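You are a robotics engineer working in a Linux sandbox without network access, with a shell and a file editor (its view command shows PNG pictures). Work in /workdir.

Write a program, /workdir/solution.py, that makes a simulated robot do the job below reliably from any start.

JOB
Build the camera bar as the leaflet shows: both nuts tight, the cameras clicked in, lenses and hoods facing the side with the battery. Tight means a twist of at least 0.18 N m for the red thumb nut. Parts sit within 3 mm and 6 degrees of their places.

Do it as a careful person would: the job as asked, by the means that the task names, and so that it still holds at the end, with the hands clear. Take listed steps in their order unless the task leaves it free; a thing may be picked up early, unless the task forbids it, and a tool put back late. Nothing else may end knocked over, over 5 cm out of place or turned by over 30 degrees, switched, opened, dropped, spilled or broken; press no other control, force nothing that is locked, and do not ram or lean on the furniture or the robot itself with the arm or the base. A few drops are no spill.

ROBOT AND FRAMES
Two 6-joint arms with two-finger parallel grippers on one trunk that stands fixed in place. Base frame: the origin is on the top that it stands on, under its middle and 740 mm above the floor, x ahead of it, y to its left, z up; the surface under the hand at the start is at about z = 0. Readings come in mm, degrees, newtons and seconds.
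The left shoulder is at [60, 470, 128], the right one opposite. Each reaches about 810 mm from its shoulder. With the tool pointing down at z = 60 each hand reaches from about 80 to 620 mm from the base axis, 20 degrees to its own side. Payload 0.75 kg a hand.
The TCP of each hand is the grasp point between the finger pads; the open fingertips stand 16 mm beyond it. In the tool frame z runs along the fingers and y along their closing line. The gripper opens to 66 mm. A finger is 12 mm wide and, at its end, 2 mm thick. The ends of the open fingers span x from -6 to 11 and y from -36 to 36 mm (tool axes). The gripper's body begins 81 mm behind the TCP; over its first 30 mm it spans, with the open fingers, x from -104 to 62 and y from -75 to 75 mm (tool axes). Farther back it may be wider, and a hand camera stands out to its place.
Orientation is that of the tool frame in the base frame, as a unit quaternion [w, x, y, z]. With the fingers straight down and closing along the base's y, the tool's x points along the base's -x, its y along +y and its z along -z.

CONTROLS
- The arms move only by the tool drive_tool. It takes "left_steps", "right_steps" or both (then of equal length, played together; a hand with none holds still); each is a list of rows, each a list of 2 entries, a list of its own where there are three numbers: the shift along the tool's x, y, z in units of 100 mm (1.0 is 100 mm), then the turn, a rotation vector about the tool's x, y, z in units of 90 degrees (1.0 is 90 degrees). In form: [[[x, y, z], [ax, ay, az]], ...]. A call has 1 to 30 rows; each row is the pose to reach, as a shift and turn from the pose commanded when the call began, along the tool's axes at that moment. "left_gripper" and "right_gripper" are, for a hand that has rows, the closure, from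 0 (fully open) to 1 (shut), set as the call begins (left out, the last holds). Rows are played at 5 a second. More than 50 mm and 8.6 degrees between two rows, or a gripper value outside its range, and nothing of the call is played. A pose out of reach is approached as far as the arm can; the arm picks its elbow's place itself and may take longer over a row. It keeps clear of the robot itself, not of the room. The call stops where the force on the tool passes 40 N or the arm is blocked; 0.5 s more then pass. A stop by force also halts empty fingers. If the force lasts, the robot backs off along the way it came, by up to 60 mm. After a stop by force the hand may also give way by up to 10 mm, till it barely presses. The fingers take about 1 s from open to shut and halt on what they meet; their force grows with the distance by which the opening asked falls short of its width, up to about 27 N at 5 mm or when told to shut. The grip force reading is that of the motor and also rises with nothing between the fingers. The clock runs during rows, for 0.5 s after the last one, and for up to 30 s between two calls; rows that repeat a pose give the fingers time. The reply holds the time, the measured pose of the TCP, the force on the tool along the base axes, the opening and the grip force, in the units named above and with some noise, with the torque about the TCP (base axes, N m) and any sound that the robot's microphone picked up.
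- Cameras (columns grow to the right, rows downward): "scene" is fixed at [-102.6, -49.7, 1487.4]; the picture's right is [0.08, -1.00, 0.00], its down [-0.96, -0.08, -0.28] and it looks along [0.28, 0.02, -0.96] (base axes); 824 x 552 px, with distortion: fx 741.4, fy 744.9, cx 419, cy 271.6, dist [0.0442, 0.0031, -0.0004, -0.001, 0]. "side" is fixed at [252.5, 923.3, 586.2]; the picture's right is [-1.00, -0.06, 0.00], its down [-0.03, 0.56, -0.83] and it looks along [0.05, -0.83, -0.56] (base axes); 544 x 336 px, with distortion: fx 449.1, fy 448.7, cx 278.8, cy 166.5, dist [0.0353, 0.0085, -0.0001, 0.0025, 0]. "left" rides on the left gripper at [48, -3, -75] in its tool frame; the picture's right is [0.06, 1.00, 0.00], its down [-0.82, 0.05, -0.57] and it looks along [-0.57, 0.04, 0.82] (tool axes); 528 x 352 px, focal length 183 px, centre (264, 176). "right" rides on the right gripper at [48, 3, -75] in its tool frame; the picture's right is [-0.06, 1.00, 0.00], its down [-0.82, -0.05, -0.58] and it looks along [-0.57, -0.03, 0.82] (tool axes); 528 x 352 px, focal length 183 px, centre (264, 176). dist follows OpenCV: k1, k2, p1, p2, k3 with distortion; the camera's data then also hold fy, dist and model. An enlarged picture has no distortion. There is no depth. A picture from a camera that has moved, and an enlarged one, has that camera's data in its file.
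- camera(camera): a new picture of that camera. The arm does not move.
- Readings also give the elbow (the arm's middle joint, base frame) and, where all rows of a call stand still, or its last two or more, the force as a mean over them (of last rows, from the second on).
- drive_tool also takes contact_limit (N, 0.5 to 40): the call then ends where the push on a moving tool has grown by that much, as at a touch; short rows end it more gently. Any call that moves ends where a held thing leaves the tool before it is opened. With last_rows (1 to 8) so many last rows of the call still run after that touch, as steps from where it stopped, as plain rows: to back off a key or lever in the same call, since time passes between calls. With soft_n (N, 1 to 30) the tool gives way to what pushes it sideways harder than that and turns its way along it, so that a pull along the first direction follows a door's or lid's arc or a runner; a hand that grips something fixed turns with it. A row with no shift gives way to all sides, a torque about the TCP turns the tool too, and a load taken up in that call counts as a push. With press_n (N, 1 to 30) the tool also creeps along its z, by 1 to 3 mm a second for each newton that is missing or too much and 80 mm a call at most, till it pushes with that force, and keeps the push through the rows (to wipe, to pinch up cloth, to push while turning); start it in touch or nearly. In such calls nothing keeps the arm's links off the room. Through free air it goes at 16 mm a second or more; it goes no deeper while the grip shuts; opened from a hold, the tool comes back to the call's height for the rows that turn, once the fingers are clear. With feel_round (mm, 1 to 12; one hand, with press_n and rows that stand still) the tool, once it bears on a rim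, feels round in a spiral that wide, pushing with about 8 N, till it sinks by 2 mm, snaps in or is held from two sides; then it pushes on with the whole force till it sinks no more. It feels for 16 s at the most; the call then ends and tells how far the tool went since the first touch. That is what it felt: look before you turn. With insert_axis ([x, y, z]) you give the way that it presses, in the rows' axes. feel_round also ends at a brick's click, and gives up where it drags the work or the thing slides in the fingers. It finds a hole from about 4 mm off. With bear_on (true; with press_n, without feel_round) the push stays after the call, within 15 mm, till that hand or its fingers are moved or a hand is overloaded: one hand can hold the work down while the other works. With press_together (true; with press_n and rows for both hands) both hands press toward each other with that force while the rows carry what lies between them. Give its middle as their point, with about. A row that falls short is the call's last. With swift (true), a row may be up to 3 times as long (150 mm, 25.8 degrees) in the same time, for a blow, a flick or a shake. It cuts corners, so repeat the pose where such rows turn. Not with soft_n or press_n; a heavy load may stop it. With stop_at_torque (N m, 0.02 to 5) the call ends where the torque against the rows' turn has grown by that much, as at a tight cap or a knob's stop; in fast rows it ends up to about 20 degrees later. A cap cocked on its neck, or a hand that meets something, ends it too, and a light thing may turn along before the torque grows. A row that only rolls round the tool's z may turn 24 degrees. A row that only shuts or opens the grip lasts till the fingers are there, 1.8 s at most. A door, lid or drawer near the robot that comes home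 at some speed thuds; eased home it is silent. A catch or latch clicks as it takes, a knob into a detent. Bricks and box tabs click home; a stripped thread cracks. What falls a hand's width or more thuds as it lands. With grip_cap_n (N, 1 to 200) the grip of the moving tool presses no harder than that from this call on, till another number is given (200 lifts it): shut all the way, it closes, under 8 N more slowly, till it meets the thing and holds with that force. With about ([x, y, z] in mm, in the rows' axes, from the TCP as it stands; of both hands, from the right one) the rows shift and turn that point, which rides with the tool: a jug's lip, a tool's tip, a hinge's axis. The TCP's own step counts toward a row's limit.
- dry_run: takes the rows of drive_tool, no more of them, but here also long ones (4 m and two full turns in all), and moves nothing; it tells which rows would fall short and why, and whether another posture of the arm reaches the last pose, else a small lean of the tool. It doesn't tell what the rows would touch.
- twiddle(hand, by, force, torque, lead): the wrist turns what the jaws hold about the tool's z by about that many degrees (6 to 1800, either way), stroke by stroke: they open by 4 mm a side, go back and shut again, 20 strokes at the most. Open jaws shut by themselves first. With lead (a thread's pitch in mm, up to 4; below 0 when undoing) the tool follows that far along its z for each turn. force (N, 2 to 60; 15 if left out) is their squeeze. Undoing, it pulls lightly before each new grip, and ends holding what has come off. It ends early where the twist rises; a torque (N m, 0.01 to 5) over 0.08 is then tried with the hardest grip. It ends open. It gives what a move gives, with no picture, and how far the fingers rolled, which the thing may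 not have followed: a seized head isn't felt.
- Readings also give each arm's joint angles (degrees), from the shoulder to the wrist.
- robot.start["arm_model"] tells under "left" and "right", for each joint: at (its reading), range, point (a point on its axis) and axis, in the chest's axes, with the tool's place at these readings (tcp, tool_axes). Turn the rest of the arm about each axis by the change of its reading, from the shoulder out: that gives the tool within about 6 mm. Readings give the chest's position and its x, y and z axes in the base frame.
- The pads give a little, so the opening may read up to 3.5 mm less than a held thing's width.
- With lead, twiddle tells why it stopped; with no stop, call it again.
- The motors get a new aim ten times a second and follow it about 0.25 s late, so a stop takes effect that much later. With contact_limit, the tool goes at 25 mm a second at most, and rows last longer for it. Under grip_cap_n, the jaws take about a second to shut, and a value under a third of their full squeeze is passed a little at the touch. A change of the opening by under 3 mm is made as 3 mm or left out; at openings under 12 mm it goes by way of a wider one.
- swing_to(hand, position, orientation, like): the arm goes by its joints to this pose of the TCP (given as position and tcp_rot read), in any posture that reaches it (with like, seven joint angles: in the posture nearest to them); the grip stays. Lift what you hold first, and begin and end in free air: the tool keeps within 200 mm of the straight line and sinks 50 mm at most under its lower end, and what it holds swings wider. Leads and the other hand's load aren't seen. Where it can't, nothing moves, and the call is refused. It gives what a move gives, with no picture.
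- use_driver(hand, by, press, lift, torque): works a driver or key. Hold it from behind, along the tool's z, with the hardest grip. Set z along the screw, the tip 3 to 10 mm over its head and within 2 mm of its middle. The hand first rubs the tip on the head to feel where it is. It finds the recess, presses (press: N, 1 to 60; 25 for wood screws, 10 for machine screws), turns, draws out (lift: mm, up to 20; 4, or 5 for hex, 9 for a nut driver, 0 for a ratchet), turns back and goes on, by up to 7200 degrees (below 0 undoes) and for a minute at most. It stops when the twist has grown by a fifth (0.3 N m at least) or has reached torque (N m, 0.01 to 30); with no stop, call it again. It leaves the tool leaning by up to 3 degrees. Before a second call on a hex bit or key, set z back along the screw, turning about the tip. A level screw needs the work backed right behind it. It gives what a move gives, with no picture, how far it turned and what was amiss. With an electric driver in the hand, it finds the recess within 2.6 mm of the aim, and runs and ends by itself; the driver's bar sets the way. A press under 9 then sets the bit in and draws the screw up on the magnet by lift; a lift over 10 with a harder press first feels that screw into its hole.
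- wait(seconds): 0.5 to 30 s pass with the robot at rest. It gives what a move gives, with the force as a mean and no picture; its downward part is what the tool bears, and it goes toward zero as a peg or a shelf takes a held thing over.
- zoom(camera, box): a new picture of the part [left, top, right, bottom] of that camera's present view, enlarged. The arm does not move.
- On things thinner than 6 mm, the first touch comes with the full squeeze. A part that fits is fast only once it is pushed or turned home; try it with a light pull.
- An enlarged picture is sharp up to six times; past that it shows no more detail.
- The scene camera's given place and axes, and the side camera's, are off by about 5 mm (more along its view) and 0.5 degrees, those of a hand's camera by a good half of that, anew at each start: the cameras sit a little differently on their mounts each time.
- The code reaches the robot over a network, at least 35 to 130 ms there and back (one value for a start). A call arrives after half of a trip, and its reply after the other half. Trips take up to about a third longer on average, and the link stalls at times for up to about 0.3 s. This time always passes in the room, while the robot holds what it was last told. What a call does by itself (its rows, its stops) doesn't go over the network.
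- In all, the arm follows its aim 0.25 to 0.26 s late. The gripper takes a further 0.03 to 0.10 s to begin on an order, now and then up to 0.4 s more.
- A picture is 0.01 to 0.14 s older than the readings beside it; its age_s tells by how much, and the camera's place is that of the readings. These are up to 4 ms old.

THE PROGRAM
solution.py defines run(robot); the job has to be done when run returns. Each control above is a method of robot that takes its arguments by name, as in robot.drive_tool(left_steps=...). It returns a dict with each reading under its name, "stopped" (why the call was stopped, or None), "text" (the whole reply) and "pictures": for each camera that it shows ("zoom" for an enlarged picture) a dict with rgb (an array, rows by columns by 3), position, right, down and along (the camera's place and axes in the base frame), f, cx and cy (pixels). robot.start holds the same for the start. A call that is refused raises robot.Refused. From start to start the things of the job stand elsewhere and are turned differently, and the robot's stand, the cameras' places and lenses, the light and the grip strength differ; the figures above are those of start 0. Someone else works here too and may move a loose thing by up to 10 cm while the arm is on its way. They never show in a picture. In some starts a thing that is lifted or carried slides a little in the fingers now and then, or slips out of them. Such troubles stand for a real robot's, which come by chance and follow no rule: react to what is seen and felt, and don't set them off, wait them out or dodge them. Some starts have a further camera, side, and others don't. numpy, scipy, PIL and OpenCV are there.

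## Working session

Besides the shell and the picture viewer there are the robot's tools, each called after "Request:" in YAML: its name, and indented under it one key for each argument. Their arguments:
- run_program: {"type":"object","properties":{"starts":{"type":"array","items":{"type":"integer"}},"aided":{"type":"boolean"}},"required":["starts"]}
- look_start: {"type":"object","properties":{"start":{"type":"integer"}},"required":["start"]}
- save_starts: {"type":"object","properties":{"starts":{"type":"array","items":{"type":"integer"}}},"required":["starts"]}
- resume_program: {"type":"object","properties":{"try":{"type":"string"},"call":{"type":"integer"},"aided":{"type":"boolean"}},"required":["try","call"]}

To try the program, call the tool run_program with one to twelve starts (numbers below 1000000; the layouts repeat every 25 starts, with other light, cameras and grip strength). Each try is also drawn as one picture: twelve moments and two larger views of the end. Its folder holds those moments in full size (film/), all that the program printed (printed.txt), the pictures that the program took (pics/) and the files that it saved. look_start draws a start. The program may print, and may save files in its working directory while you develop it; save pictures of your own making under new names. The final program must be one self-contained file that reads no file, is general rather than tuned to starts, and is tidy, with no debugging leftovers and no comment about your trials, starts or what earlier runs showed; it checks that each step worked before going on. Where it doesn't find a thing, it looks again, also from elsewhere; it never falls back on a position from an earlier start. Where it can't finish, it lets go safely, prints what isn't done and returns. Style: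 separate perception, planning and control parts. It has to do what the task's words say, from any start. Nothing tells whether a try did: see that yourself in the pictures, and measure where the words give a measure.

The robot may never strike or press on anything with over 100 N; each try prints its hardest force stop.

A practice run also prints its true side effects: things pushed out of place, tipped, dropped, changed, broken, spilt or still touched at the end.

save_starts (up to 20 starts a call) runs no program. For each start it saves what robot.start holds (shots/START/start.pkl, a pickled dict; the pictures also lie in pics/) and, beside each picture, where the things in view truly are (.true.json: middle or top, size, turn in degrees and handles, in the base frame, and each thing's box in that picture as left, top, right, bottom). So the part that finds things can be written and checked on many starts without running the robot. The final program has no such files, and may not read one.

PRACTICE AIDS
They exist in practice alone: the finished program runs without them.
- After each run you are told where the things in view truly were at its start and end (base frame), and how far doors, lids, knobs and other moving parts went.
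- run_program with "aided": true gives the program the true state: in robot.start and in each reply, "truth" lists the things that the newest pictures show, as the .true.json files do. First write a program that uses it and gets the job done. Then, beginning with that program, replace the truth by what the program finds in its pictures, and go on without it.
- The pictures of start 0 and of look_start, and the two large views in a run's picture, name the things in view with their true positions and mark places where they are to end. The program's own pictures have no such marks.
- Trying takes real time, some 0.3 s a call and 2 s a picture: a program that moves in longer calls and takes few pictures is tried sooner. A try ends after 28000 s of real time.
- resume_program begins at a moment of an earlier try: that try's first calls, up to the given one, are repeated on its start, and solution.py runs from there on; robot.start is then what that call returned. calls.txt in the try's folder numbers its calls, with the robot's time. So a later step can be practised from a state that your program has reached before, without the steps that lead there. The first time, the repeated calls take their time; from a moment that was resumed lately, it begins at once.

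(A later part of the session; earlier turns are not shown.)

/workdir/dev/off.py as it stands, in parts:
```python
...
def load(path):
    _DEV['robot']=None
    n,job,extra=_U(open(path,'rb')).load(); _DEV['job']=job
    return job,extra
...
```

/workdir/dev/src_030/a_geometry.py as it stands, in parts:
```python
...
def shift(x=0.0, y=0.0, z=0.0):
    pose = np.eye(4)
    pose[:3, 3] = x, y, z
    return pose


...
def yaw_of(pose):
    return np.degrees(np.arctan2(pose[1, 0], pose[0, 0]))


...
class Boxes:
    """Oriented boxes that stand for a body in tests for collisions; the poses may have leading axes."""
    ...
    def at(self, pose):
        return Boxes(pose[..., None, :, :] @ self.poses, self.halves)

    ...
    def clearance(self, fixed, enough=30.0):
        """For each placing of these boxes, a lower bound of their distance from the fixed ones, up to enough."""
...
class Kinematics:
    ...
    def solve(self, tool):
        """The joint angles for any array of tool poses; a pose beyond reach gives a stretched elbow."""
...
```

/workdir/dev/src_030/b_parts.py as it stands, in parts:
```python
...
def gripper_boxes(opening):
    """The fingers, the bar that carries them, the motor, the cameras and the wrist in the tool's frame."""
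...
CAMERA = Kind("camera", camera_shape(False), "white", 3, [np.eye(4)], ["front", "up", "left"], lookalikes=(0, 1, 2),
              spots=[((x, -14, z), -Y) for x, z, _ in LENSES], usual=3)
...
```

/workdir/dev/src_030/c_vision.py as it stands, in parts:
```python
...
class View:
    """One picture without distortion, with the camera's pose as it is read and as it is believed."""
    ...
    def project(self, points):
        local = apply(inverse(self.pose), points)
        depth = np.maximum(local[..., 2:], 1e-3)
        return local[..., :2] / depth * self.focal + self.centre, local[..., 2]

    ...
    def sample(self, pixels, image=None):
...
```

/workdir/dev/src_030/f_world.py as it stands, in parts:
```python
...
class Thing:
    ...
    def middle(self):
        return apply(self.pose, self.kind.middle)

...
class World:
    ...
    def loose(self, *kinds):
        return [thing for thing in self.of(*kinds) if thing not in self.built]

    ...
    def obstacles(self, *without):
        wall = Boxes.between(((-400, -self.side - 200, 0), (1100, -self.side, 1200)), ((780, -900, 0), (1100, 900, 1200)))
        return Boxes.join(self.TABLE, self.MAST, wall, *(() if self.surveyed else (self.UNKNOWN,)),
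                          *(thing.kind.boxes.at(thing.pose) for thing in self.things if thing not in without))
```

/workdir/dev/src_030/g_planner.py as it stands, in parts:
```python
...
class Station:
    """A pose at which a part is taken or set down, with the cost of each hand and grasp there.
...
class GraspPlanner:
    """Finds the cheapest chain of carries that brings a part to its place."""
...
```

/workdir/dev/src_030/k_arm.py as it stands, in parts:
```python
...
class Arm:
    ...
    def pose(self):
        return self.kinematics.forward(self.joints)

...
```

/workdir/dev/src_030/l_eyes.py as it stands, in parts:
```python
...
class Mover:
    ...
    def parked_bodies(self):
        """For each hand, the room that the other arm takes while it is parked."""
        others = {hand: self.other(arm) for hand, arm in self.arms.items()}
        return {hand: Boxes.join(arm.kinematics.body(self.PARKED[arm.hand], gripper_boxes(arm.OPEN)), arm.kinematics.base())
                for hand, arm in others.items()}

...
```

```bash
cd /workdir; cat src/e_survey.py; cat dev/harness.py dev/off.py dev/ed.py dev/build.sh dev/show.sh
```

```text
# ======================================================================================
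# PERCEPTION: finding things anywhere on the table
# ======================================================================================

def joined(tiles):
    """One picture from enlarged pictures of a camera that has not moved."""
    focal = tiles[0]["f"]
    corners = np.array([(np.array([(0, 0), tile["rgb"].shape[1::-1]]) - (tile["cx"], tile["cy"])) * focal / tile["f"]
                        for tile in tiles])
    low = corners[:, 0].min(axis=0)
    size = tuple(np.ceil(corners[:, 1].max(axis=0) - low).astype(int))
    total = np.zeros(size[::-1] + (4,), np.float32)
    for tile, corner in zip(tiles, corners[:, 0]):
        scale = focal / tile["f"]
        ramp = np.minimum.outer(*(np.minimum(np.arange(n), np.arange(n)[::-1]) for n in tile["rgb"].shape[:2]))
        layers = (np.dstack([tile["rgb"], np.ones(ramp.shape)]) * ramp[..., None]).astype(np.float32)
        total += cv2.warpAffine(layers, np.column_stack([np.eye(2) * scale, corner - low + (scale - 1) / 2]), size)
    return dict(tiles[0], rgb=total[..., :3] / np.maximum(total[..., 3:], 1e-6), cx=-low[0], cy=-low[1])


def table_grid(step, z=0.0):
    """Points all over the table's top, or over it."""
    x, y = np.meshgrid(np.arange(-30, 730, step), np.arange(-660, 660, step), indexing="ij")
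    return np.dstack([x, y, np.full(x.shape, z)])


class Plan:
    """What a view shows on one level, as if seen from straight above."""

    def __init__(self, view, step, z):
        self.points = table_grid(step, z)
        self.pixels, depth = view.project(self.points)
        self.known = view.inside(self.pixels) & (depth > 0)
        self.image = view.sample(self.pixels, cv2.GaussianBlur(view.image, (0, 0), 0.3 * step))


class Survey:
    """Finds things in one view by their outlines and colours; the wooden top tells what is grey in its light."""

    WOOD, DAYLIGHT = np.array([0.15, -0.44, 0.0]), np.array([-0.6, 0.8])
    ABOVE = View({"rgb": np.zeros((400, 400, 3)), "f": 1e4, "cx": 200, "cy": 200,
                  "right": X, "down": -Y, "along": -Z, "position": (0, 0, 1e4)})

    def __init__(self, view, level_at, doubted=()):
        self.view, self.level_at, self.doubted = copy.copy(view), level_at, doubted
        self.free = np.ones(view.size[::-1], np.float32)
        for shape, pose in view.blockers:
            self.free[view.silhouette(shape, pose, 2)] = 0
        plan = Plan(view, 10.0, 0.0)
        top = tints(plan.image[plan.known])
        top = top[top[:, 2] > 3.0]
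        self.grey = np.median(top[top[:, 1] < np.percentile(top[:, 1], 35)], axis=0) - self.WOOD

    def take(self, kind, pose):
        """Leaves what this thing covers out of further searches."""
        if kind is not TRAY:
            self.view.blockers = self.view.blockers + [(kind.shape, pose)]
            self.free[self.view.silhouette(kind.shape, pose, 2)] = 0

    def likeness(self, image, kind):
        """How well each pixel has a kind's hue, and its lightness."""
        red, blue, spread, _ = COLOURS[kind.colour]
        tint = tints(image) - self.grey
        off = tint[..., :2] - (red, blue)
        if red == 0:
            off -= np.clip(off @ self.DAYLIGHT, 0, 0.2)[..., None] * self.DAYLIGHT
        hue = np.exp(-0.5 * (off ** 2).sum(axis=-1) / spread ** 2)
        return hue.astype(np.float32), tint[..., 2].astype(np.float32)

    def candidates(self, kind, rest, count):
        """The poses at which the top of a kind that lies in some way suits the view best."""
        lying = kind.rests[rest]
        size = np.abs(lying[:3, :3]) @ kind.size
        outline = Contour(self.ABOVE, kind.shape, lying, spacing=np.clip(size[:2].max() / 10, 4, 14))
        points = apply(lying, outline.points)
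        step, height = 2.0 if size.max() < 150 else 3.5, np.median(points[:, 2])
        plan = Plan(self.view, step, height + 2)
        layers = np.pad(EdgeMap(plan.image, 1).layers[:, 1:-1, 1:-1], ((0, 0), (70, 70), (70, 70)))
        hue, light = self.likeness(plan.image, kind)
        colour = 0.8 * hue + np.float32({"white": 0.25, "metal": 0.25, "dark": -0.1}.get(kind.colour, 0)) * light
        rows, columns = hue.shape
        offsets = np.indices((2 * int(np.hypot(*size[:2]) / 2 / step) + 9,) * 2).transpose(1, 2, 0)
        offsets = (offsets - offsets.mean()) * step
        best, best_yaw = np.full(hue.shape, -1.0), np.zeros(hue.shape)
        period = 360 if kind is FOOT else 90 if abs(size[0] - size[1]) < 1 else 180
        for yaw in np.arange(0, period, np.clip(600 / size[:2].max(), 3, 15)):
            spin = turn(2, yaw)[:2, :2]
            normals = (outline.normal * (1, -1)) @ spin.T
            directions = np.round(np.arctan2(normals[:, 0], normals[:, 1]) * 8 / np.pi).astype(int) % 8
            total = np.zeros(hue.shape, np.float32)
            for (row, column), layer, weight in zip((points[:, :2] @ spin.T / step).round().astype(int) + 70,
                                                    directions, outline.weight / outline.weight.sum()):
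                total += np.float32(weight) * layers[layer, row:row + rows, column:column + columns]
            outside = (np.abs(offsets @ spin) - size[:2] / 2).max(axis=-1)
            within, ring = outside < -1, (outside > 1) & (outside < 4 * step)
            kernel = (within / within.sum() - ring / ring.sum()).astype(np.float32)
            total += cv2.filter2D(colour, -1, kernel)
            best_yaw[total > best] = yaw
            best = np.maximum(best, total)
        best = np.where(plan.known, (best + 0.3 * cv2.blur(hue, (9, 9))) * self.view.sample(plan.pixels, self.free), 0)
        found = []
        while len(found) < count and best.max() > 0.35:
            row, column = np.unravel_index(best.argmax(), best.shape)
            level = self.level_at(plan.points[row, column]) if kind in PARTS else 0.0
            x, y, _ = self.view.on_level(plan.pixels[row, column], level + height)
            found.append(kind.resting(rest, x, y, level, best_yaw[row, column]))
            cv2.circle(best, (int(column), int(row)), int(0.6 * size[:2].min() / step) + 5, 0.0, -1)
        return found

    def examine(self, kind, pose):
        """A mark for a kind near a pose (None if that place is hidden), and the pose that earns it."""
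        scale = np.linalg.norm(kind.size)
        view = self.view.around(apply(pose, kind.middle), 0.6 * scale + 30, 0.45 + scale / 400)
        fit = Fit([view], kind.shape, pose, np.diag([6, 6, 0.2, 0.05, 0.05, 6]) ** 2, reaches=(7, 4, 2.5))
        free = self.view.sample(self.view.project(view.on_level(np.indices(view.size).T, 0.0))[0], self.free) > 0.9
        body = kind.shape if kind is not UPRIGHT else Shape().block((-10, -10, 99), (10, 10, 100))
        whole = view.silhouette(body, fit.pose, -1)
        ring = view.silhouette(body, fit.pose, 9) & ~view.silhouette(body, fit.pose, 2) & free
        if (whole & free).sum() <= 0.4 * whole.sum() or not ring.any():
            return None, pose
        hue, light = self.likeness(view.image, kind)
        stands_out = np.median(light[whole & free]) - np.median(light[ring]) - COLOURS[kind.colour][3]
        hue, hue_around = hue[whole & free].mean(), hue[ring].mean()
        mark = fit.score * min(hue / 0.45, 1) * np.clip(1 + 1.5 * stands_out, 0, 1) + 0.3 * (hue - hue_around)
        return mark + (0.2 if kind in (NUT, TRAY) else 0.12 if kind is UPRIGHT else 0.0), fit.pose

    def marked(self, kind, count, rests):
        """Marks and poses for a kind that lies in one of these ways, the best first."""
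        marked = []
        for rest in rests:
            for pose in self.candidates(kind, rest, count + 5):
                middle = apply(pose, kind.middle)
                turned = shift(*middle) @ turn(2, 180) @ shift(*-middle) @ pose
                marked += [self.examine(kind, guess) for guess in ([pose, turned] if kind in (FOOT, HOOD) else [pose])]
        marked = [(mark - 0.1 * self.letdowns(kind, pose), pose) for mark, pose in marked if mark is not None]
        return sorted(marked, key=lambda entry: -entry[0])

    def letdowns(self, kind, pose):
        """How often a thing of this kind was expected to lie in this way at this place, and did not."""
        return sum(thing.kind is kind and np.linalg.norm(thing.middle - apply(pose, kind.middle)) < 10
                   and thing.pose[2, :3] @ pose[2, :3] > 0.9 for thing in self.doubted)

    def find(self, wanted, any_way=False):
        """(kind, pose) pairs for up to so many things of each wanted kind; the clearest are taken first."""
        found, marked = [], {}
        for least, kind in itertools.product((0.92, 0.76), wanted):
            missing = wanted[kind] - sum(other is kind for other, _ in found)
            if missing > 0 and kind not in marked:
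                marked[kind] = self.marked(kind, missing, list(kind.rests)[:None if any_way else kind.usual])
            for mark, pose in marked.get(kind, ()):
                if mark > least and missing > 0 and all(
                        kind.boxes.at(pose).clearance(other.boxes.at(at)) > -3 for other, at in found):
                    found.append((kind, pose))
                    log("  found", kind.name, round(mark, 2), apply(pose, kind.middle), pose[2, :3].round())  # DEV
                    self.take(kind, pose)
                    missing -= 1
        return found

    def leaflet(self):
        """The pose of the leaflet, which leans back and faces the robot; if unsure, as near as it could stand."""
        view = self.view.around(np.array([560.0, 0, 100]), 520, 2.8)
        fit = Fit.anywhere(view, LEAFLET.shape, shift(500), np.diag([50, 70, 4, 0.3, 0.5, 2]) ** 2, count=8)
        log("  leaflet", fit.score, fit.pose[:3, 3])  # DEV
        if fit.score < 0.55:
            return shift(460)
        self.take(LEAFLET, fit.pose)
        return fit.pose


# ---- development harness ----
import io as _io, os as _os, pickle as _pickle, time as _time, json as _json, traceback as _tb
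np.set_printoptions(precision=2, suppress=True, linewidth=200)
_DEV = {"calls": 0, "job": None, "t0": _time.time(), "pics": 0}
_OPT = _json.load(open('/workdir/dev/options.json'))
def _fmt(a):
    if isinstance(a, (float, np.floating)): return '%.2f' % a
    if isinstance(a, tuple): return '(' + ' '.join(_fmt(x) for x in a) + ')'
    if isinstance(a, np.ndarray): return '[' + ' '.join('%g' % round(float(x), 2) for x in a.ravel()) + ']'
    return str(a)
def log(*a):
    with open('log.txt', 'a') as f: print('%4d' % _DEV["calls"], *map(_fmt, a), file=f)
def note_call(control, arguments, reply):
    _DEV["calls"] += 1
    lines = [l for l in reply["text"].split('\n') if 'sound' in l.lower() or 'heard' in l.lower() or 'microphone' in l.lower()]
    if reply.get("stopped") or lines: log('    !', control, reply.get("stopped"), lines)
    with open('replies.txt', 'a') as f: print(_DEV["calls"], control, {k: v for k, v in arguments.items() if 'steps' not in k}, '\n   ', reply["text"].replace('\n', ' | '), file=f)
def note_lag(q, move, lag):
    with open('lags.txt', 'a') as f: print(*np.r_[q, move, lag].round(3), file=f)
def extra_text(reply):
    return ' | '.join(l for l in reply["text"].split('\n') if not l.startswith(('left_', 'right_', 'chest', 'left joints', 'right joints')))
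def describe(t):
    if t is None: return None
    return '%s cost %.1f %s tilt %s/%d end %s w %g' % (t.hand, t.cost, 'last' if t.last else 'relay', '-' if t.start is None else int(tilt_between((t.start @ t.grasp.pose)[:3, 2], -Z)), tilt_between((t.end @ t.grasp.pose)[:3, 2], -Z), _fmt(t.end[:3, 3].round()), t.grasp.width)
def keep_picture(view, items, tag):
    if not _OPT.get("pictures", True): return
    if tag in _OPT.get("views", ()):
        _os.makedirs('views', exist_ok=True); d = dict(vars(view), image=view.image.round().astype(np.uint8), blockers=[(s.corners, p) for s, p in view.blockers])
        _pickle.dump((d, [(next((k.name for k in PARTS + [FOOT] if k.shape is s), None), p) for s, p in items]), open('views/%04d_%s.pkl' % (_DEV["calls"], tag), 'wb'))
    im = (255 * (np.clip(view.image[:, :, ::-1], 0, 255) / 255.) ** 0.7).astype(np.uint8).copy()
    for k, (shape, pose) in enumerate(items):
        c = Contour(view, shape, pose, [it for j, it in enumerate(items) if j != k])
        for p, h in zip(c.pixels, c.half):
            cv2.line(im, tuple(int(x) for x in (p - 0.4 * h) * 16), tuple(int(x) for x in (p + 0.4 * h) * 16), ((0, 255, 0), (255, 0, 255))[k % 2], 1, cv2.LINE_AA, 4)
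    _os.makedirs('dbg', exist_ok=True); cv2.imwrite('dbg/%04d_%s.jpg' % (_DEV["calls"], tag), im)
class _P(_pickle.Pickler):
    def persistent_id(self, o):
        if o is _DEV.get("robot"): return "robot"
        return self.names.get(id(o))
class _U(_pickle.Unpickler):
    def persistent_load(self, n): return _DEV["robot"] if n == "robot" else globals()[n]
def checkpoint(tag, extra=None):
    job = _DEV["job"]; log('== checkpoint', tag, 'sim %.0f s, real %.0f s, cpu %.0f s' % (job.link.reading["time"], _time.time() - _DEV["t0"], _time.process_time()))
    job.scout.calibration.sightings = []
    _os.makedirs('state', exist_ok=True)
    with open('state/%d.pkl' % _DEV["calls"], 'wb') as f:
        p = _P(f); p.names = {id(v): k for k, v in globals().items() if isinstance(v, (type, Kind)) and (isinstance(v, Kind) or v.__module__ == __name__)}
        keep = vars(job).pop("look_round", None); p.dump((_DEV["calls"], job, extra))
        if keep: job.look_round = keep
    if tag == _OPT.get("stop"): raise Failure("stop at " + tag)
def dev_begin(job):
    _DEV["robot"] = job.link.robot
    if job.link.reading.get("time", 1) > 0.5 or "left_position" not in job.link.reading: raise SystemExit
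    _DEV["job"] = job
    return job
_run = run
def run(robot):
    _DEV["robot"] = robot
    if robot.start.get("time", 1) < 0.5: return _run(robot)
    _DEV["calls"], job, extra = _U(open(_OPT["resume"], 'rb')).load(); _DEV["job"] = job
    for old, new in zip(job.world.steps, leaflet_steps()):
        for k, v in vars(new).items():
            if k not in ("thing", "carriers", "fast") and (k not in vars(old) or k in ("place", "depth", "entry", "snug", "lean", "proud", "gate")): setattr(old, k, v)
    for s in job.world.steps:
        if "fast" not in vars(s): s.fast = s.thing is not None
    for o, k, v in ((job.world, "doubted", []), (job.world, "shunned", []), (job.link, "clicks", 0), (job.handler, "intent", None)): vars(o).setdefault(k, v)
    job.look_round = lambda: None
    for t in job.world.things: t.pose = frame(Rotation.from_matrix(t.pose[:3, :3]).as_matrix(), t.pose[:3, 3])
    for arm in job.arms.values(): arm.synced = False
    try:
        if _OPT.get("script"): exec(open(_OPT["script"]).read(), globals()); script(job, extra)
        else: job.build()
    except (Failure, Mishap) as trouble: log("NOT DONE", trouble); print("Not done:", trouble)
"""offline helpers: exec(open('/workdir/dev/off.py').read())"""
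import glob, json, pickle, sys, os, types
os.environ['OMP_NUM_THREADS']='1'
for _f in sorted(glob.glob('/workdir/src/*.py'))+['/workdir/dev/harness.py']: exec(compile(open(_f).read(),_f,'exec'),globals())
def log(*a):
    if VERBOSE: print(*map(_fmt,a))
VERBOSE=True
def keep_picture(*a): pass
def load(path):
    _DEV['robot']=None
    n,job,extra=_U(open(path,'rb')).load(); _DEV['job']=job
    return job,extra
def pic(path):
    d=json.load(open(path[:-4]+'.json')); d['rgb']=cv2.imread(path)[:,:,::-1].copy(); return d
def draw(view,items,scale=2,gamma=0.6):
    im=cv2.resize((255*(view.image[:,:,::-1]/255.)**gamma).astype(np.uint8),None,fx=scale,fy=scale,interpolation=cv2.INTER_CUBIC)
    for k,(shape,pose) in enumerate(items):
        c=Contour(view,shape,pose,[it for j,it in enumerate(items) if j!=k])
        for p,h in zip(c.pixels,c.half):
            a=((p-h*0.5+0.5)*scale-0.5)*16; b=((p+h*0.5+0.5)*scale-0.5)*16
            cv2.line(im,tuple(int(x) for x in a),tuple(int(x) for x in b),((0,255,0),(255,0,255))[k%2],1,cv2.LINE_AA,4)
    return im
def sub(p, old, new, n=1):
    p=p if '/' in p else 'src/'+p+'.py'
    s=open(p).read(); assert s.count(old)>=1, (p, old); open(p,'w').write(s.replace(old,new) if n==0 else s.replace(old,new,n))
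def between(p, a, b, new):
    p=p if '/' in p else 'src/'+p+'.py'
    s=open(p).read(); i=s.index(a); j=s.index(b,i) if b else len(s); open(p,'w').write(s[:i]+new+s[j:])
#!/bin/bash
# build.sh [json options] : development build ; build.sh final : without the DEV lines
cd /workdir
if [ "$1" = final ]; then cat src/*.py | grep -v '# DEV$' > solution.py
else echo "${1:-{\}}" > dev/options.json; cat src/*.py dev/harness.py > solution.py; fi
python3 -m py_compile solution.py && wc -l solution.py
#!/bin/bash
# dev/show.sh [run prefix] [lines]
d=$(ls -d /workdir/runs/${1:-}* | tail -1); echo $d
grep -v -E "neighbour|found|spots|travel|settle|  red |  foot |carrier 0.00${3:+|$3}" $d/log.txt | sed 's/; the commanded pose is now the measured one//; s/stopped in row/row/' | cut -c1-170 | tail -${2:-70}
```

```bash
cd /workdir; export OMP_NUM_THREADS=1; cat > /tmp/t1.py <<'E'
exec(open('/workdir/dev/off.py').read())
job,extra=load('/workdir/runs/031_start6/state/868.pkl')
w=job.world
for t in w.things: print(t.kind.name, t.middle.round(), t.pose[2,:3].round(1), round(yaw_of(t.pose)), t in w.built)
cam=w.loose(CAMERA)[0]
pl=GraspPlanner(w,cam,job.mover.parked_bodies())
st=Station(pl,cam.pose)
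print(np.isfinite(st.costs).sum(axis=(1,2)))
names=['table','mast','mast','wall','front']+[t.kind.name for t in w.things if t is not cam for _ in t.kind.boxes.halves]
obs=w.obstacles(cam)
idx=np.argwhere(np.isfinite(st.costs[1]))
import collections
res=[]
for s,g in idx:
    tool=st.tools[s,g]; gr=pl.grasps[g]
    k=w.kinematics['right']
    keys=np.array([tool,tool@shift(z=-42),shift(z=34)@tool,tool@shift(z=-21)])
    body=k.body(k.solve(keys),gripper_boxes(gr.opening))
    worst={}
    for j,n in enumerate(names):
        for b in range(len(body.halves)):
            c=Boxes(body.poses[:,b:b+1],body.halves[b:b+1]).clearance(obs[j:j+1]).min()
            if c<1 and c<worst.get(n,(9,))[0]: worst[n]=(round(c,1),b)
    res.append((min([v[0] for v in worst.values()]+[9]),gr.width,tool[:3,2].round(2),tool[:3,0].round(2),worst, gripper_boxes(gr.opening).at(tool).clearance(CAMERA.boxes.at(cam.pose))))
for r in sorted(res,key=lambda r:-r[0])[:14]: print(r)
E
python3 /tmp/t1.py; ls runs/031_start6
```

```text
foot [289.  35.  20.] [ 0. -0.  1.] -19 True
leaflet [616.  28. 135.] [-0.  0.  1.] 1 False
tray [ 365. -290.    7.] [ 0. -0.  1.] 0 False
tray [358. 317.   7.] [-0.  0.  1.] 0 False
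rail [302.  69. 125.] [-0. -0.  1.] -19 True
hood [ 362. -215.   18.] [0. 0. 1.] -61 False
hood [ 366. -294.   17.] [ 0. -0.  1.] -90 False
hood [ 265. -348.   17.] [0. 0. 1.] -155 False
battery [134. 306.  32.] [-0. -0.  1.] 50 False
recorder [282. 270.  18.] [-0.  0.  1.] 39 False
nut [248.  86. 134.] [ 0. -0.  1.] 12 True
nut [355.  53. 134.] [-0.  0.  1.] 115 True
cradle [405.  34. 136.] [0. 0. 1.] 161 True
cradle [197. 104. 137.] [0. 0. 1.] 161 True
camera [ 371. -113.   14.] [-0.  1.  0.] 91 False
camera [198. 104. 169.] [-0. -0.  1.] -19 True
upright [354.  51.  77.] [-0.  0.  1.] -108 True
holder [391. 416.  17.] [-0.  0.  1.] 90 False
upright [248.  87.  77.] [ 0. -0.  1.] 71 True
holder [391. 351.  17.] [-0.  0.  1.] 180 False
cradle [301.  70. 136.] [0. 0. 1.] 162 True
camera [301.  70. 168.] [-0. -0.  1.] -18 True
[ 0 94]
(np.float64(-3.0), 52.0, array([ 0., -0., -1.]), array([1.  , 0.02, 0.  ]), {'tray': (np.float64(-3.0), 12)}, array(4.5))
(np.float64(-3.0), 52.0, array([ 0., -0., -1.]), array([-1.  , -0.02, -0.  ]), {'tray': (np.float64(-3.0), 4)}, array(4.5))
(np.float64(-3.1), 52.0, array([ 0., -0., -1.]), array([1.  , 0.02, 0.  ]), {'tray': (np.float64(-3.1), 12)}, array(4.5))
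(np.float64(-3.2), 52.0, array([ 0., -0., -1.]), array([-1.  , -0.02, -0.  ]), {'tray': (np.float64(-3.2), 4)}, array(4.5))
(np.float64(-3.3), 52.0, array([ 0., -0., -1.]), array([1.  , 0.02, 0.  ]), {'tray': (np.float64(-3.3), 12)}, array(4.5))
(np.float64(-3.3), 52.0, array([ 0., -0., -1.]), array([-1.  , -0.02, -0.  ]), {'tray': (np.float64(-3.3), 4)}, array(4.5))
(np.float64(-3.4), 52.0, array([ 0.09,  0.  , -1.  ]), array([1.  , 0.02, 0.09]), {'tray': (np.float64(-3.4), 13)}, array(4.5))
(np.float64(-3.4), 52.0, array([-0.09, -0.  , -1.  ]), array([-1.  , -0.02,  0.09]), {'tray': (np.float64(-3.4), 5)}, array(4.5))
(np.float64(-3.4), 52.0, array([ 0.09,  0.  , -1.  ]), array([1.  , 0.02, 0.09]), {'tray': (np.float64(-3.4), 13)}, array(4.5))
(np.float64(-3.4), 52.0, array([-0.09, -0.  , -1.  ]), array([-1.  , -0.02,  0.09]), {'tray': (np.float64(-3.4), 5)}, array(4.5))
(np.float64(-3.4), 52.0, array([ 0.09,  0.  , -1.  ]), array([1.  , 0.02, 0.09]), {'tray': (np.float64(-3.4), 13)}, array(4.5))
(np.float64(-3.5), 52.0, array([-0.09, -0.  , -1.  ]), array([-1.  , -0.02,  0.09]), {'tray': (np.float64(-3.5), 5)}, array(4.5))
(np.float64(-3.6), 52.0, array([ 0.09,  0.  , -1.  ]), array([-1.  , -0.02, -0.09]), {'tray': (np.float64(-3.6), 5)}, array(4.5))
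(np.float64(-3.7), 52.0, array([-0.09, -0.  , -1.  ]), array([ 1.  ,  0.02, -0.09]), {'tray': (np.float64(-3.7), 13)}, array(4.5))
calls.txt
dbg
film
film.png
lags.txt
log.txt
pics
printed.txt
replies.txt
solution.py
state
```

```bash
cd /workdir; grep -n -E "found camera|plan camera|MISHAP|checkpoint" runs/031_start6/log.txt | cut -c1-150 | tail -42; ls dev; python3 - <<'E'
import json,glob
for k in range(13):
    f=glob.glob(f'/workdir/shots/{k}/pics/*scene*.true.json')[0]
    d=json.load(open(f))
    if k==0: print(str(d)[:700])
E
```

```text
628: 697 == checkpoint camera sim 1345 s, real 1450 s, cpu 132 s
629: 697   plan camera [330.64 -462.2 31] right cost 13.2 relay tilt 44/44 end [99 -200 14] w 52
630: 697   plan camera [370.98 -113.36 14.02] None
637: 701   plan camera [331.82 -461.06 32.42] right cost 13.4 relay tilt 45/44 end [99 -200 14] w 52
651: 712   plan camera [298.19 -0.13 420.18] right cost 4.7 relay tilt -/44 end [150 -80 0] w 52
654: 713 MISHAP the right arm was stopped on its way (stopped in row 16 (right hand): the held thing left the tool; the commanded pose is now the meas
663: 726   found camera 1.08 [146.51 -103.6 14.01] [0 1 0]
666: 726 == checkpoint camera sim 1402 s, real 1516 s, cpu 149 s
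667: 726   plan camera [370.98 -113.36 14.02] None
668: 726   plan camera [146.51 -103.6 14.01] right cost 6.2 last tilt 45/44 end [301 69 137] w 52
673: 730   plan camera [146.78 -104.19 15.19] right cost 6.4 last tilt 45/44 end [301 69 137] w 52
681: 738 MISHAP the right hand was stopped (stopped in row 9 (right hand): the held thing left the tool; the commanded pose is now the measured one)
690: 752   found camera 1.07 [148.96 -103.36 14.01] [-0 1 0]
693: 752 == checkpoint camera sim 1438 s, real 1553 s, cpu 154 s
694: 752   plan camera [370.98 -113.36 14.02] None
695: 752   plan camera [148.96 -103.36 14.01] right cost 7.1 relay tilt 38/52 end [150 -80 0] w 52
700: 755   plan camera [149.16 -104.01 15.05] right cost 7.2 relay tilt 38/52 end [150 -80 0] w 52
712: 772   plan camera [150.78 -78.87 31.7] left cost 0.0 last tilt 0/0 end [301 69 137] w 52
716: 778   plan camera [150.25 -79.04 31.45] left cost 0.1 last tilt 0/0 end [301 69 137] w 52
724: 788   plan camera [146.55 -76.03 59.95] left cost 0.1 last tilt -/1 end [301 69 137] w 52
726: 790 == checkpoint over camera sim 1512 s, real 1624 s, cpu 160 s
756: 812 == checkpoint camera sim 1540 s, real 1671 s, cpu 163 s
757: 812   plan camera [370.98 -113.36 14.02] None
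758: 812 MISHAP no camera can be taken
767: 823 == checkpoint camera sim 1550 s, real 1683 s, cpu 164 s
768: 823   plan camera [370.98 -113.36 14.02] None
769: 823 MISHAP no camera can be taken
777: 832 == checkpoint camera sim 1550 s, real 1691 s, cpu 166 s
778: 832   plan camera [370.98 -113.36 14.02] None
779: 832 MISHAP no camera can be taken
787: 841 == checkpoint camera sim 1550 s, real 1698 s, cpu 168 s
788: 841   plan camera [370.98 -113.36 14.02] None
789: 841 MISHAP no camera can be taken
797: 850 == checkpoint camera sim 1550 s, real 1706 s, cpu 170 s
798: 850   plan camera [370.98 -113.36 14.02] None
799: 850 MISHAP no camera can be taken
807: 859 == checkpoint camera sim 1550 s, real 1714 s, cpu 171 s
808: 859   plan camera [370.98 -113.36 14.02] None
809: 859 MISHAP no camera can be taken
817: 868 == checkpoint camera sim 1550 s, real 1722 s, cpu 173 s
818: 868   plan camera [370.98 -113.36 14.02] None
819: 868 MISHAP no camera can be taken
a.txt
b.txt
build.sh
calib.pkl
calvals.pkl
data.py
e1.py
e2.py
e3.py
e4.py
e5.py
e6.py
ed.py
explib.py
harness.py
lagfit.py
mont.py
mosaics.pkl
off.py
options.json
parts0.py
replies.py
rows0.pkl
rows31.pkl
s1.py
s2.py
s3.py
s4.py
s5.py
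s6.py
s7.py
s8.py
show.sh
src_021
src_030
t1.py
t10.py
t11.py
t12.py
t13.py
t14.py
t15.py
t16.py
t17.py
t18.py
t19.py
t2.py
t20.py
t21.py
t22.py
t23.py
t24.py
t25.py
t26.py
t27.py
t3.py
t4.py
t5.py
t5b.py
t6.py
t7.py
t8.py
t9.py
util.py
world0.pkl
world26.pkl
world27.pkl
world28.pkl
world29.pkl
world30.pkl
world31.pkl
world32.pkl
world33.pkl
world34.pkl
world35.pkl
world36.pkl
{'time_s': 0.0, 'things': [{'name': 'camera bar foot', 'centre': [366.0, -39.0, 20.0], 'size': [250.0, 132.0, 40.0], 'yaw': 3.0, 'tilt': 0, 'foot_top_z': [0.0, 40.0], 'box': [402, 198, 468, 314]}, {'name': 'upright', 'centre': [390.0, 415.0, 67.0], 'size': [20.0, 20.0, 126.0], 'yaw': -90.0, 'tilt': 0, 'foot_top_z': [4.0, 130.0], 'box': [204, 207, 227, 232]}, {'name': 'upright', 'centre': [390.0, 350.0, 67.0], 'size': [20.0, 20.0, 126.0], 'yaw': -90.0, 'tilt': 0, 'foot_top_z': [4.0, 130.0], 'box': [236, 209, 250, 222]}, {'name': 'camera rail', 'centre': [462.0, 315.0, 15.0], 'size': [268.0, 36.0, 21.0], 'yaw': -90.0, 'tilt': 0, 'foot_top_z': [4.0, 25.0], 'box': [209, 187, 277, 208]}, {'name':
```

```bash
cd /workdir; grep -n -E "found camera|plan camera|MISHAP|checkpoint camera" runs/031_start6/log.txt | cut -c1-150 | head -30; python3 - <<'E'
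import json,glob
for k in range(13):
    f=glob.glob(f'/workdir/shots/{k}/pics/*scene*.true.json')[0]
    d=json.load(open(f))
    print(k,[(t['name'].split()[-1][:4],int(t['centre'][0]),int(t['centre'][1]),int(t['size'][2])) for t in d['things'] if 'camera' in t['name'] and 'rail' not in t['name'] and 'cradle' not in t['name']])
E
```

```text
58:  88   found camera 1.07 [330.64 -462.2 31] [-0 -0 1]
59:  88   found camera 0.97 [370.98 -113.36 14.02] [-0 1 0]
60:  88   found camera 0.94 [276.84 -192.47 18.01] [-0 1 0]
344: 419 MISHAP the cradle is not where it was
506: 584 == checkpoint camera sim 1135 s, real 1178 s, cpu 89 s
507: 584   plan camera [330.64 -462.2 31] right cost 11.8 relay tilt 44/44 end [83 -156 14] w 52
508: 584   plan camera [370.98 -113.36 14.02] None
509: 584   plan camera [276.84 -192.47 18.01] right cost 6.8 relay tilt 44/44 end [130 -80 0] w 52
517: 588   plan camera [277.54 -192.77 19.03] right cost 6.9 relay tilt 45/44 end [150 -80 0] w 52
530: 600   plan camera [333.22 -74.05 391.87] right cost 10.3 relay tilt -/45 end [83 -156 14] w 52
534: 609   plan camera [113.84 -137.91 14.61] left cost 5.7 last tilt 45/45 end [197 102 137] w 52
540: 615   plan camera [112.78 -137.95 13.98] left cost 5.7 last tilt 45/45 end [197 102 137] w 52
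550: 628 MISHAP the foot is not where it was
560: 640 == checkpoint camera sim 1237 s, real 1292 s, cpu 104 s
561: 640   plan camera [416.2 418.19 800.61] left cost 4.5 last tilt -/45 end [197 104 137] w 52
562: 640   plan camera [416.2 418.19 800.61] left cost 4.5 last tilt -/45 end [197 104 137] w 52
567: 643 MISHAP the foot is not where it was
577: 655 == checkpoint camera sim 1256 s, real 1320 s, cpu 106 s
578: 655   plan camera [423.86 414.85 787.71] left cost 9.8 relay tilt -/37 end [117 124 14] w 52
579: 655   plan camera [423.86 414.85 787.71] left cost 9.8 relay tilt -/37 end [117 124 14] w 52
586: 665   plan camera [88.7 138.51 15.1] left cost 5.3 last tilt 45/45 end [197 104 138] w 52
591: 669   plan camera [89.5 138.39 15.25] left cost 5.4 last tilt 45/45 end [197 104 138] w 52
628: 697 == checkpoint camera sim 1345 s, real 1450 s, cpu 132 s
629: 697   plan camera [330.64 -462.2 31] right cost 13.2 relay tilt 44/44 end [99 -200 14] w 52
630: 697   plan camera [370.98 -113.36 14.02] None
637: 701   plan camera [331.82 -461.06 32.42] right cost 13.4 relay tilt 45/44 end [99 -200 14] w 52
651: 712   plan camera [298.19 -0.13 420.18] right cost 4.7 relay tilt -/44 end [150 -80 0] w 52
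654: 713 MISHAP the right arm was stopped on its way (stopped in row 16 (right hand): the held thing left the tool; the commanded pose is now the meas
663: 726   found camera 1.08 [146.51 -103.6 14.01] [0 1 0]
666: 726 == checkpoint camera sim 1402 s, real 1516 s, cpu 149 s
0 [('foot', 366, -39, 40), ('came', 580, -296, 62), ('came', 187, -322, 62)]
1 [('foot', 280, 21, 40), ('came', 329, -392, 62), ('came', 595, -303, 62)]
2 [('foot', 356, -27, 40), ('came', 109, -27, 62), ('came', 404, -543, 62)]
3 [('foot', 316, -76, 40), ('came', 560, -419, 62), ('came', 454, -309, 62)]
4 [('foot', 291, -58, 40), ('came', 491, -555, 62), ('came', 260, -345, 62)]
5 [('foot', 321, -50, 40), ('came', 455, -253, 62), ('came', 456, -410, 62)]
6 [('foot', 289, 34, 40), ('came', 276, -193, 62), ('came', 370, -114, 62)]
7 [('foot', 335, 10, 40), ('came', 452, 17, 62), ('came', 390, -526, 62)]
8 [('foot', 309, -8, 40), ('came', 214, -296, 62), ('came', 423, -516, 62)]
9 [('foot', 243, 49, 40), ('came', 537, -347, 62), ('came', 516, -257, 62)]
10 [('foot', 313, -44, 40), ('came', 388, -241, 62), ('came', 455, -383, 62)]
11 [('foot', 333, -44, 40), ('came', 259, -270, 62), ('came', 439, -324, 62)]
12 [('foot', 335, 10, 40), ('came', 370, -195, 62), ('came', 462, -24, 62)]
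```

```bash
cd /workdir; export OMP_NUM_THREADS=1; cat > /tmp/t2.py <<'E'
exec(open('/workdir/dev/off.py').read())
ims=[]
for k in range(13):
    st=pickle.load(open(f'/workdir/shots/{k}/start.pkl','rb'))
    v=View(st['pictures']['scene'])
    print(k,v.pose[:3,3].round(), v.focal.round(), v.size)
    x,y=np.meshgrid(np.arange(-100,800,4),np.arange(-440,-760,-4),indexing='ij')
    p=np.dstack([x,y,0*x]); im=v.sample(v.project(p)[0])[::-1]
    im=(255*(im[:,:,::-1]/255)**0.7).astype(np.uint8).copy()
    for yy in (-590,-640): im[::4,int((-440-yy)/4)]=(0,0,255)
    ims.append(im)
cv2.imwrite('/workdir/pics/v.png',cv2.resize(np.hstack(ims),None,fx=1.5,fy=1.5))
E
python3 /tmp/t2.py
```

```text
0 [-103.  -50. 1487.] [741. 745.] [824 552]
1 [-167.  281. 1460.] [741. 745.] [824 552]
2 [ 603.  -62. 1132.] [717. 721.] [824 552]
3 [  38.  -25. 1157.] [741. 745.] [824 552]
4 [ 463. -249. 1522.] [741. 745.] [824 552]
5 [ 355.  155. 1486.] [718. 721.] [824 552]
6 [  65.  311. 1076.] [659. 662.] [824 552]
7 [ 488.   -6. 1161.] [709. 713.] [824 552]
8 [ 174.  286. 1583.] [608. 611.] [824 552]
9 [ -16.  140. 1171.] [642. 645.] [824 552]
10 [ -42.   11. 1076.] [741. 745.] [824 552]
11 [ 377.   68. 1506.] [652. 655.] [824 552]
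12 [ 373.   38. 1152.] [538. 540.] [824 552]
```

View /workdir/pics/v.png

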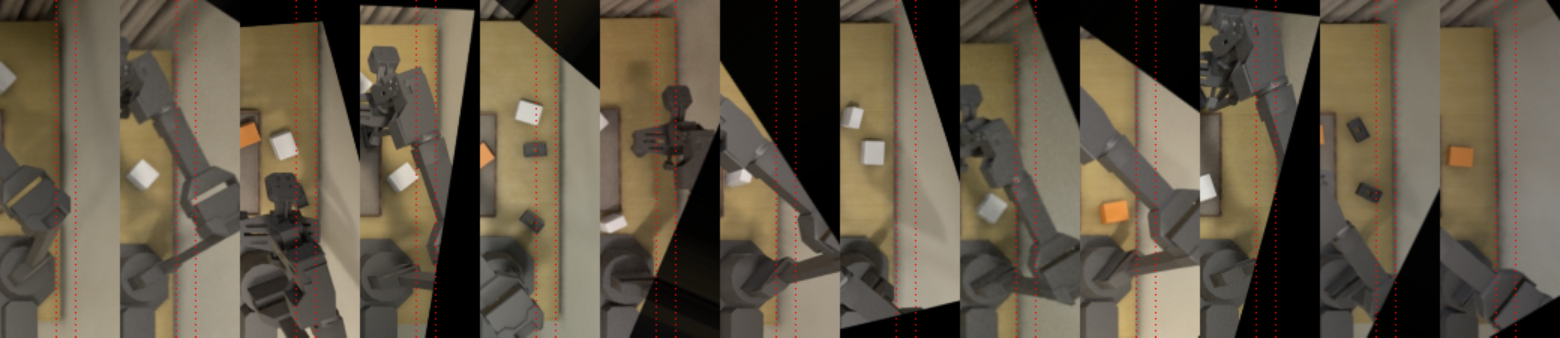

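```bash
cd /workdir; grep -H "twists" runs/0{2,3}*/log.txt | cut -c6-170 | tail -22; grep -E "stroke|turned" runs/031_start5/log.txt | cut -c1-150 | head -14; grep -A1 "stop_at_torque" runs/031_start6/replies.txt | grep -o "[a-z]*_ft_torque[^|]*" | head -24 | paste - - | head -12
```

```text
020_start3/log.txt: 309   twists [0 0.21 0.24 0.29 0.3 0.38]
021_start3/log.txt: 430   twists [0 0.21 0.29 0.27 0.32 0.32 0.39]
031_start5/log.txt: 492   twists [0 0.05 0.11 0.07 0.01 -0.04 -0.18 -0.2 -0.05 -0.04 0.06 0.23 0.01 0.01 -0]
031_start5/log.txt: 534   twists [0 0.26 0.32 0.37]
031_start5/log.txt: 644   twists [0 0.24 0.3 0.27 0.31 0.31 0.29 0.31 0.23 0.21 0.06 0.07 0.07 0.19 0.26]
031_start5/log.txt: 661   twists [0 0.35 0.42]
031_start6/log.txt: 287   twists [0 0.27 0.32 0.26 0.27 0.21 0.18 0.12 0.09 -0.01 0.08 0.19 0.28 0.35 0.3]
031_start6/log.txt: 304   twists [0 0.36 0.4]
031_start6/log.txt: 409   twists [0 0.28 0.29 0.33 0.37]
 256   stroke left 14
 264   turned 24.40 [-1.26 -0.27 -0.26 -0.51 0.49 -130.07] None
 272   turned 22.00 [2.02 6.21 -1.91 0.42 1.83 -129.04] None
 280   turned 23.50 [-1.21 -0.19 -0.46 -0.02 0.16 -130.19] None
 288   turned 24.10 [-0.74 1.08 3.92 -0.24 0.03 -130.28] None
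 294   turned 24.40 [-1.2 -0.82 1.62 -0.28 0.14 -130.04] None
 300   turned 24.60 [-1.52 -0.58 -2.87 0.1 0.43 -129.7] None
 306   turned 24.90 [-1.41 -1.25 3.24 -0.42 0.25 -129.93] None
 312   turned 24.60 [-1.82 0.02 0.53 -0.24 -0.24 -129.95] None
 318   turned 23.80 [-1.64 -1.33 4.74 -0.2 -0.38 -130.29] None
 324   turned 22.90 [-0.2 0.58 -2.76 -0.4 0.25 -23.51] stopped in row 5 (left hand): the torque grew by the amount asked; the commanded pose is now th
 347   stroke right 14
 357   turned 22.90 [-2.66 2.7 -2.33 -0.45 0.03 -129.6] None
 365   turned 23.20 [1.16 -1.41 0.03 -0.17 -0.28 -14.26] stopped in row 4 (right hand): the torque grew by the amount asked; the commanded pose is now
left_ft_torque: [-0.02, 0.07, 0.01] 	right_ft_torque: [0.01, 0.02, -0.02] 
left_ft_torque: [-0.11, -0.1, -0.02] 	right_ft_torque: [-0.04, 0.01, 0.0] 
left_ft_torque: [0.01, -0.01, 0.01] 	right_ft_torque: [0.0, -0.03, 0.0] 
left_ft_torque: [-0.08, 0.04, 0.05] 	right_ft_torque: [0.03, -0.03, 0.01] 
left_ft_torque: [0.08, 0.18, 0.1] 	right_ft_torque: [-0.02, 0.03, 0.01] 
left_ft_torque: [-0.26, -0.06, 0.07] 	right_ft_torque: [0.01, -0.02, 0.0] 
left_ft_torque: [-0.28, 0.0, 0.06] 	right_ft_torque: [-0.06, 0.02, 0.0] 
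left_ft_torque: [0.05, 0.13, 0.04] 	right_ft_torque: [0.0, 0.0, 0.0] 
left_ft_torque: [0.09, 0.16, 0.04] 	right_ft_torque: [0.01, -0.01, -0.01] 
left_ft_torque: [0.17, 0.22, 0.03] 	right_ft_torque: [-0.02, 0.01, 0.02] 
left_ft_torque: [0.24, 0.26, 0.06] 	right_ft_torque: [0.01, 0.0, 0.04] 
left_ft_torque: [0.29, 0.21, 0.06] 	right_ft_torque: [0.0, 0.01, -0.01] 
```

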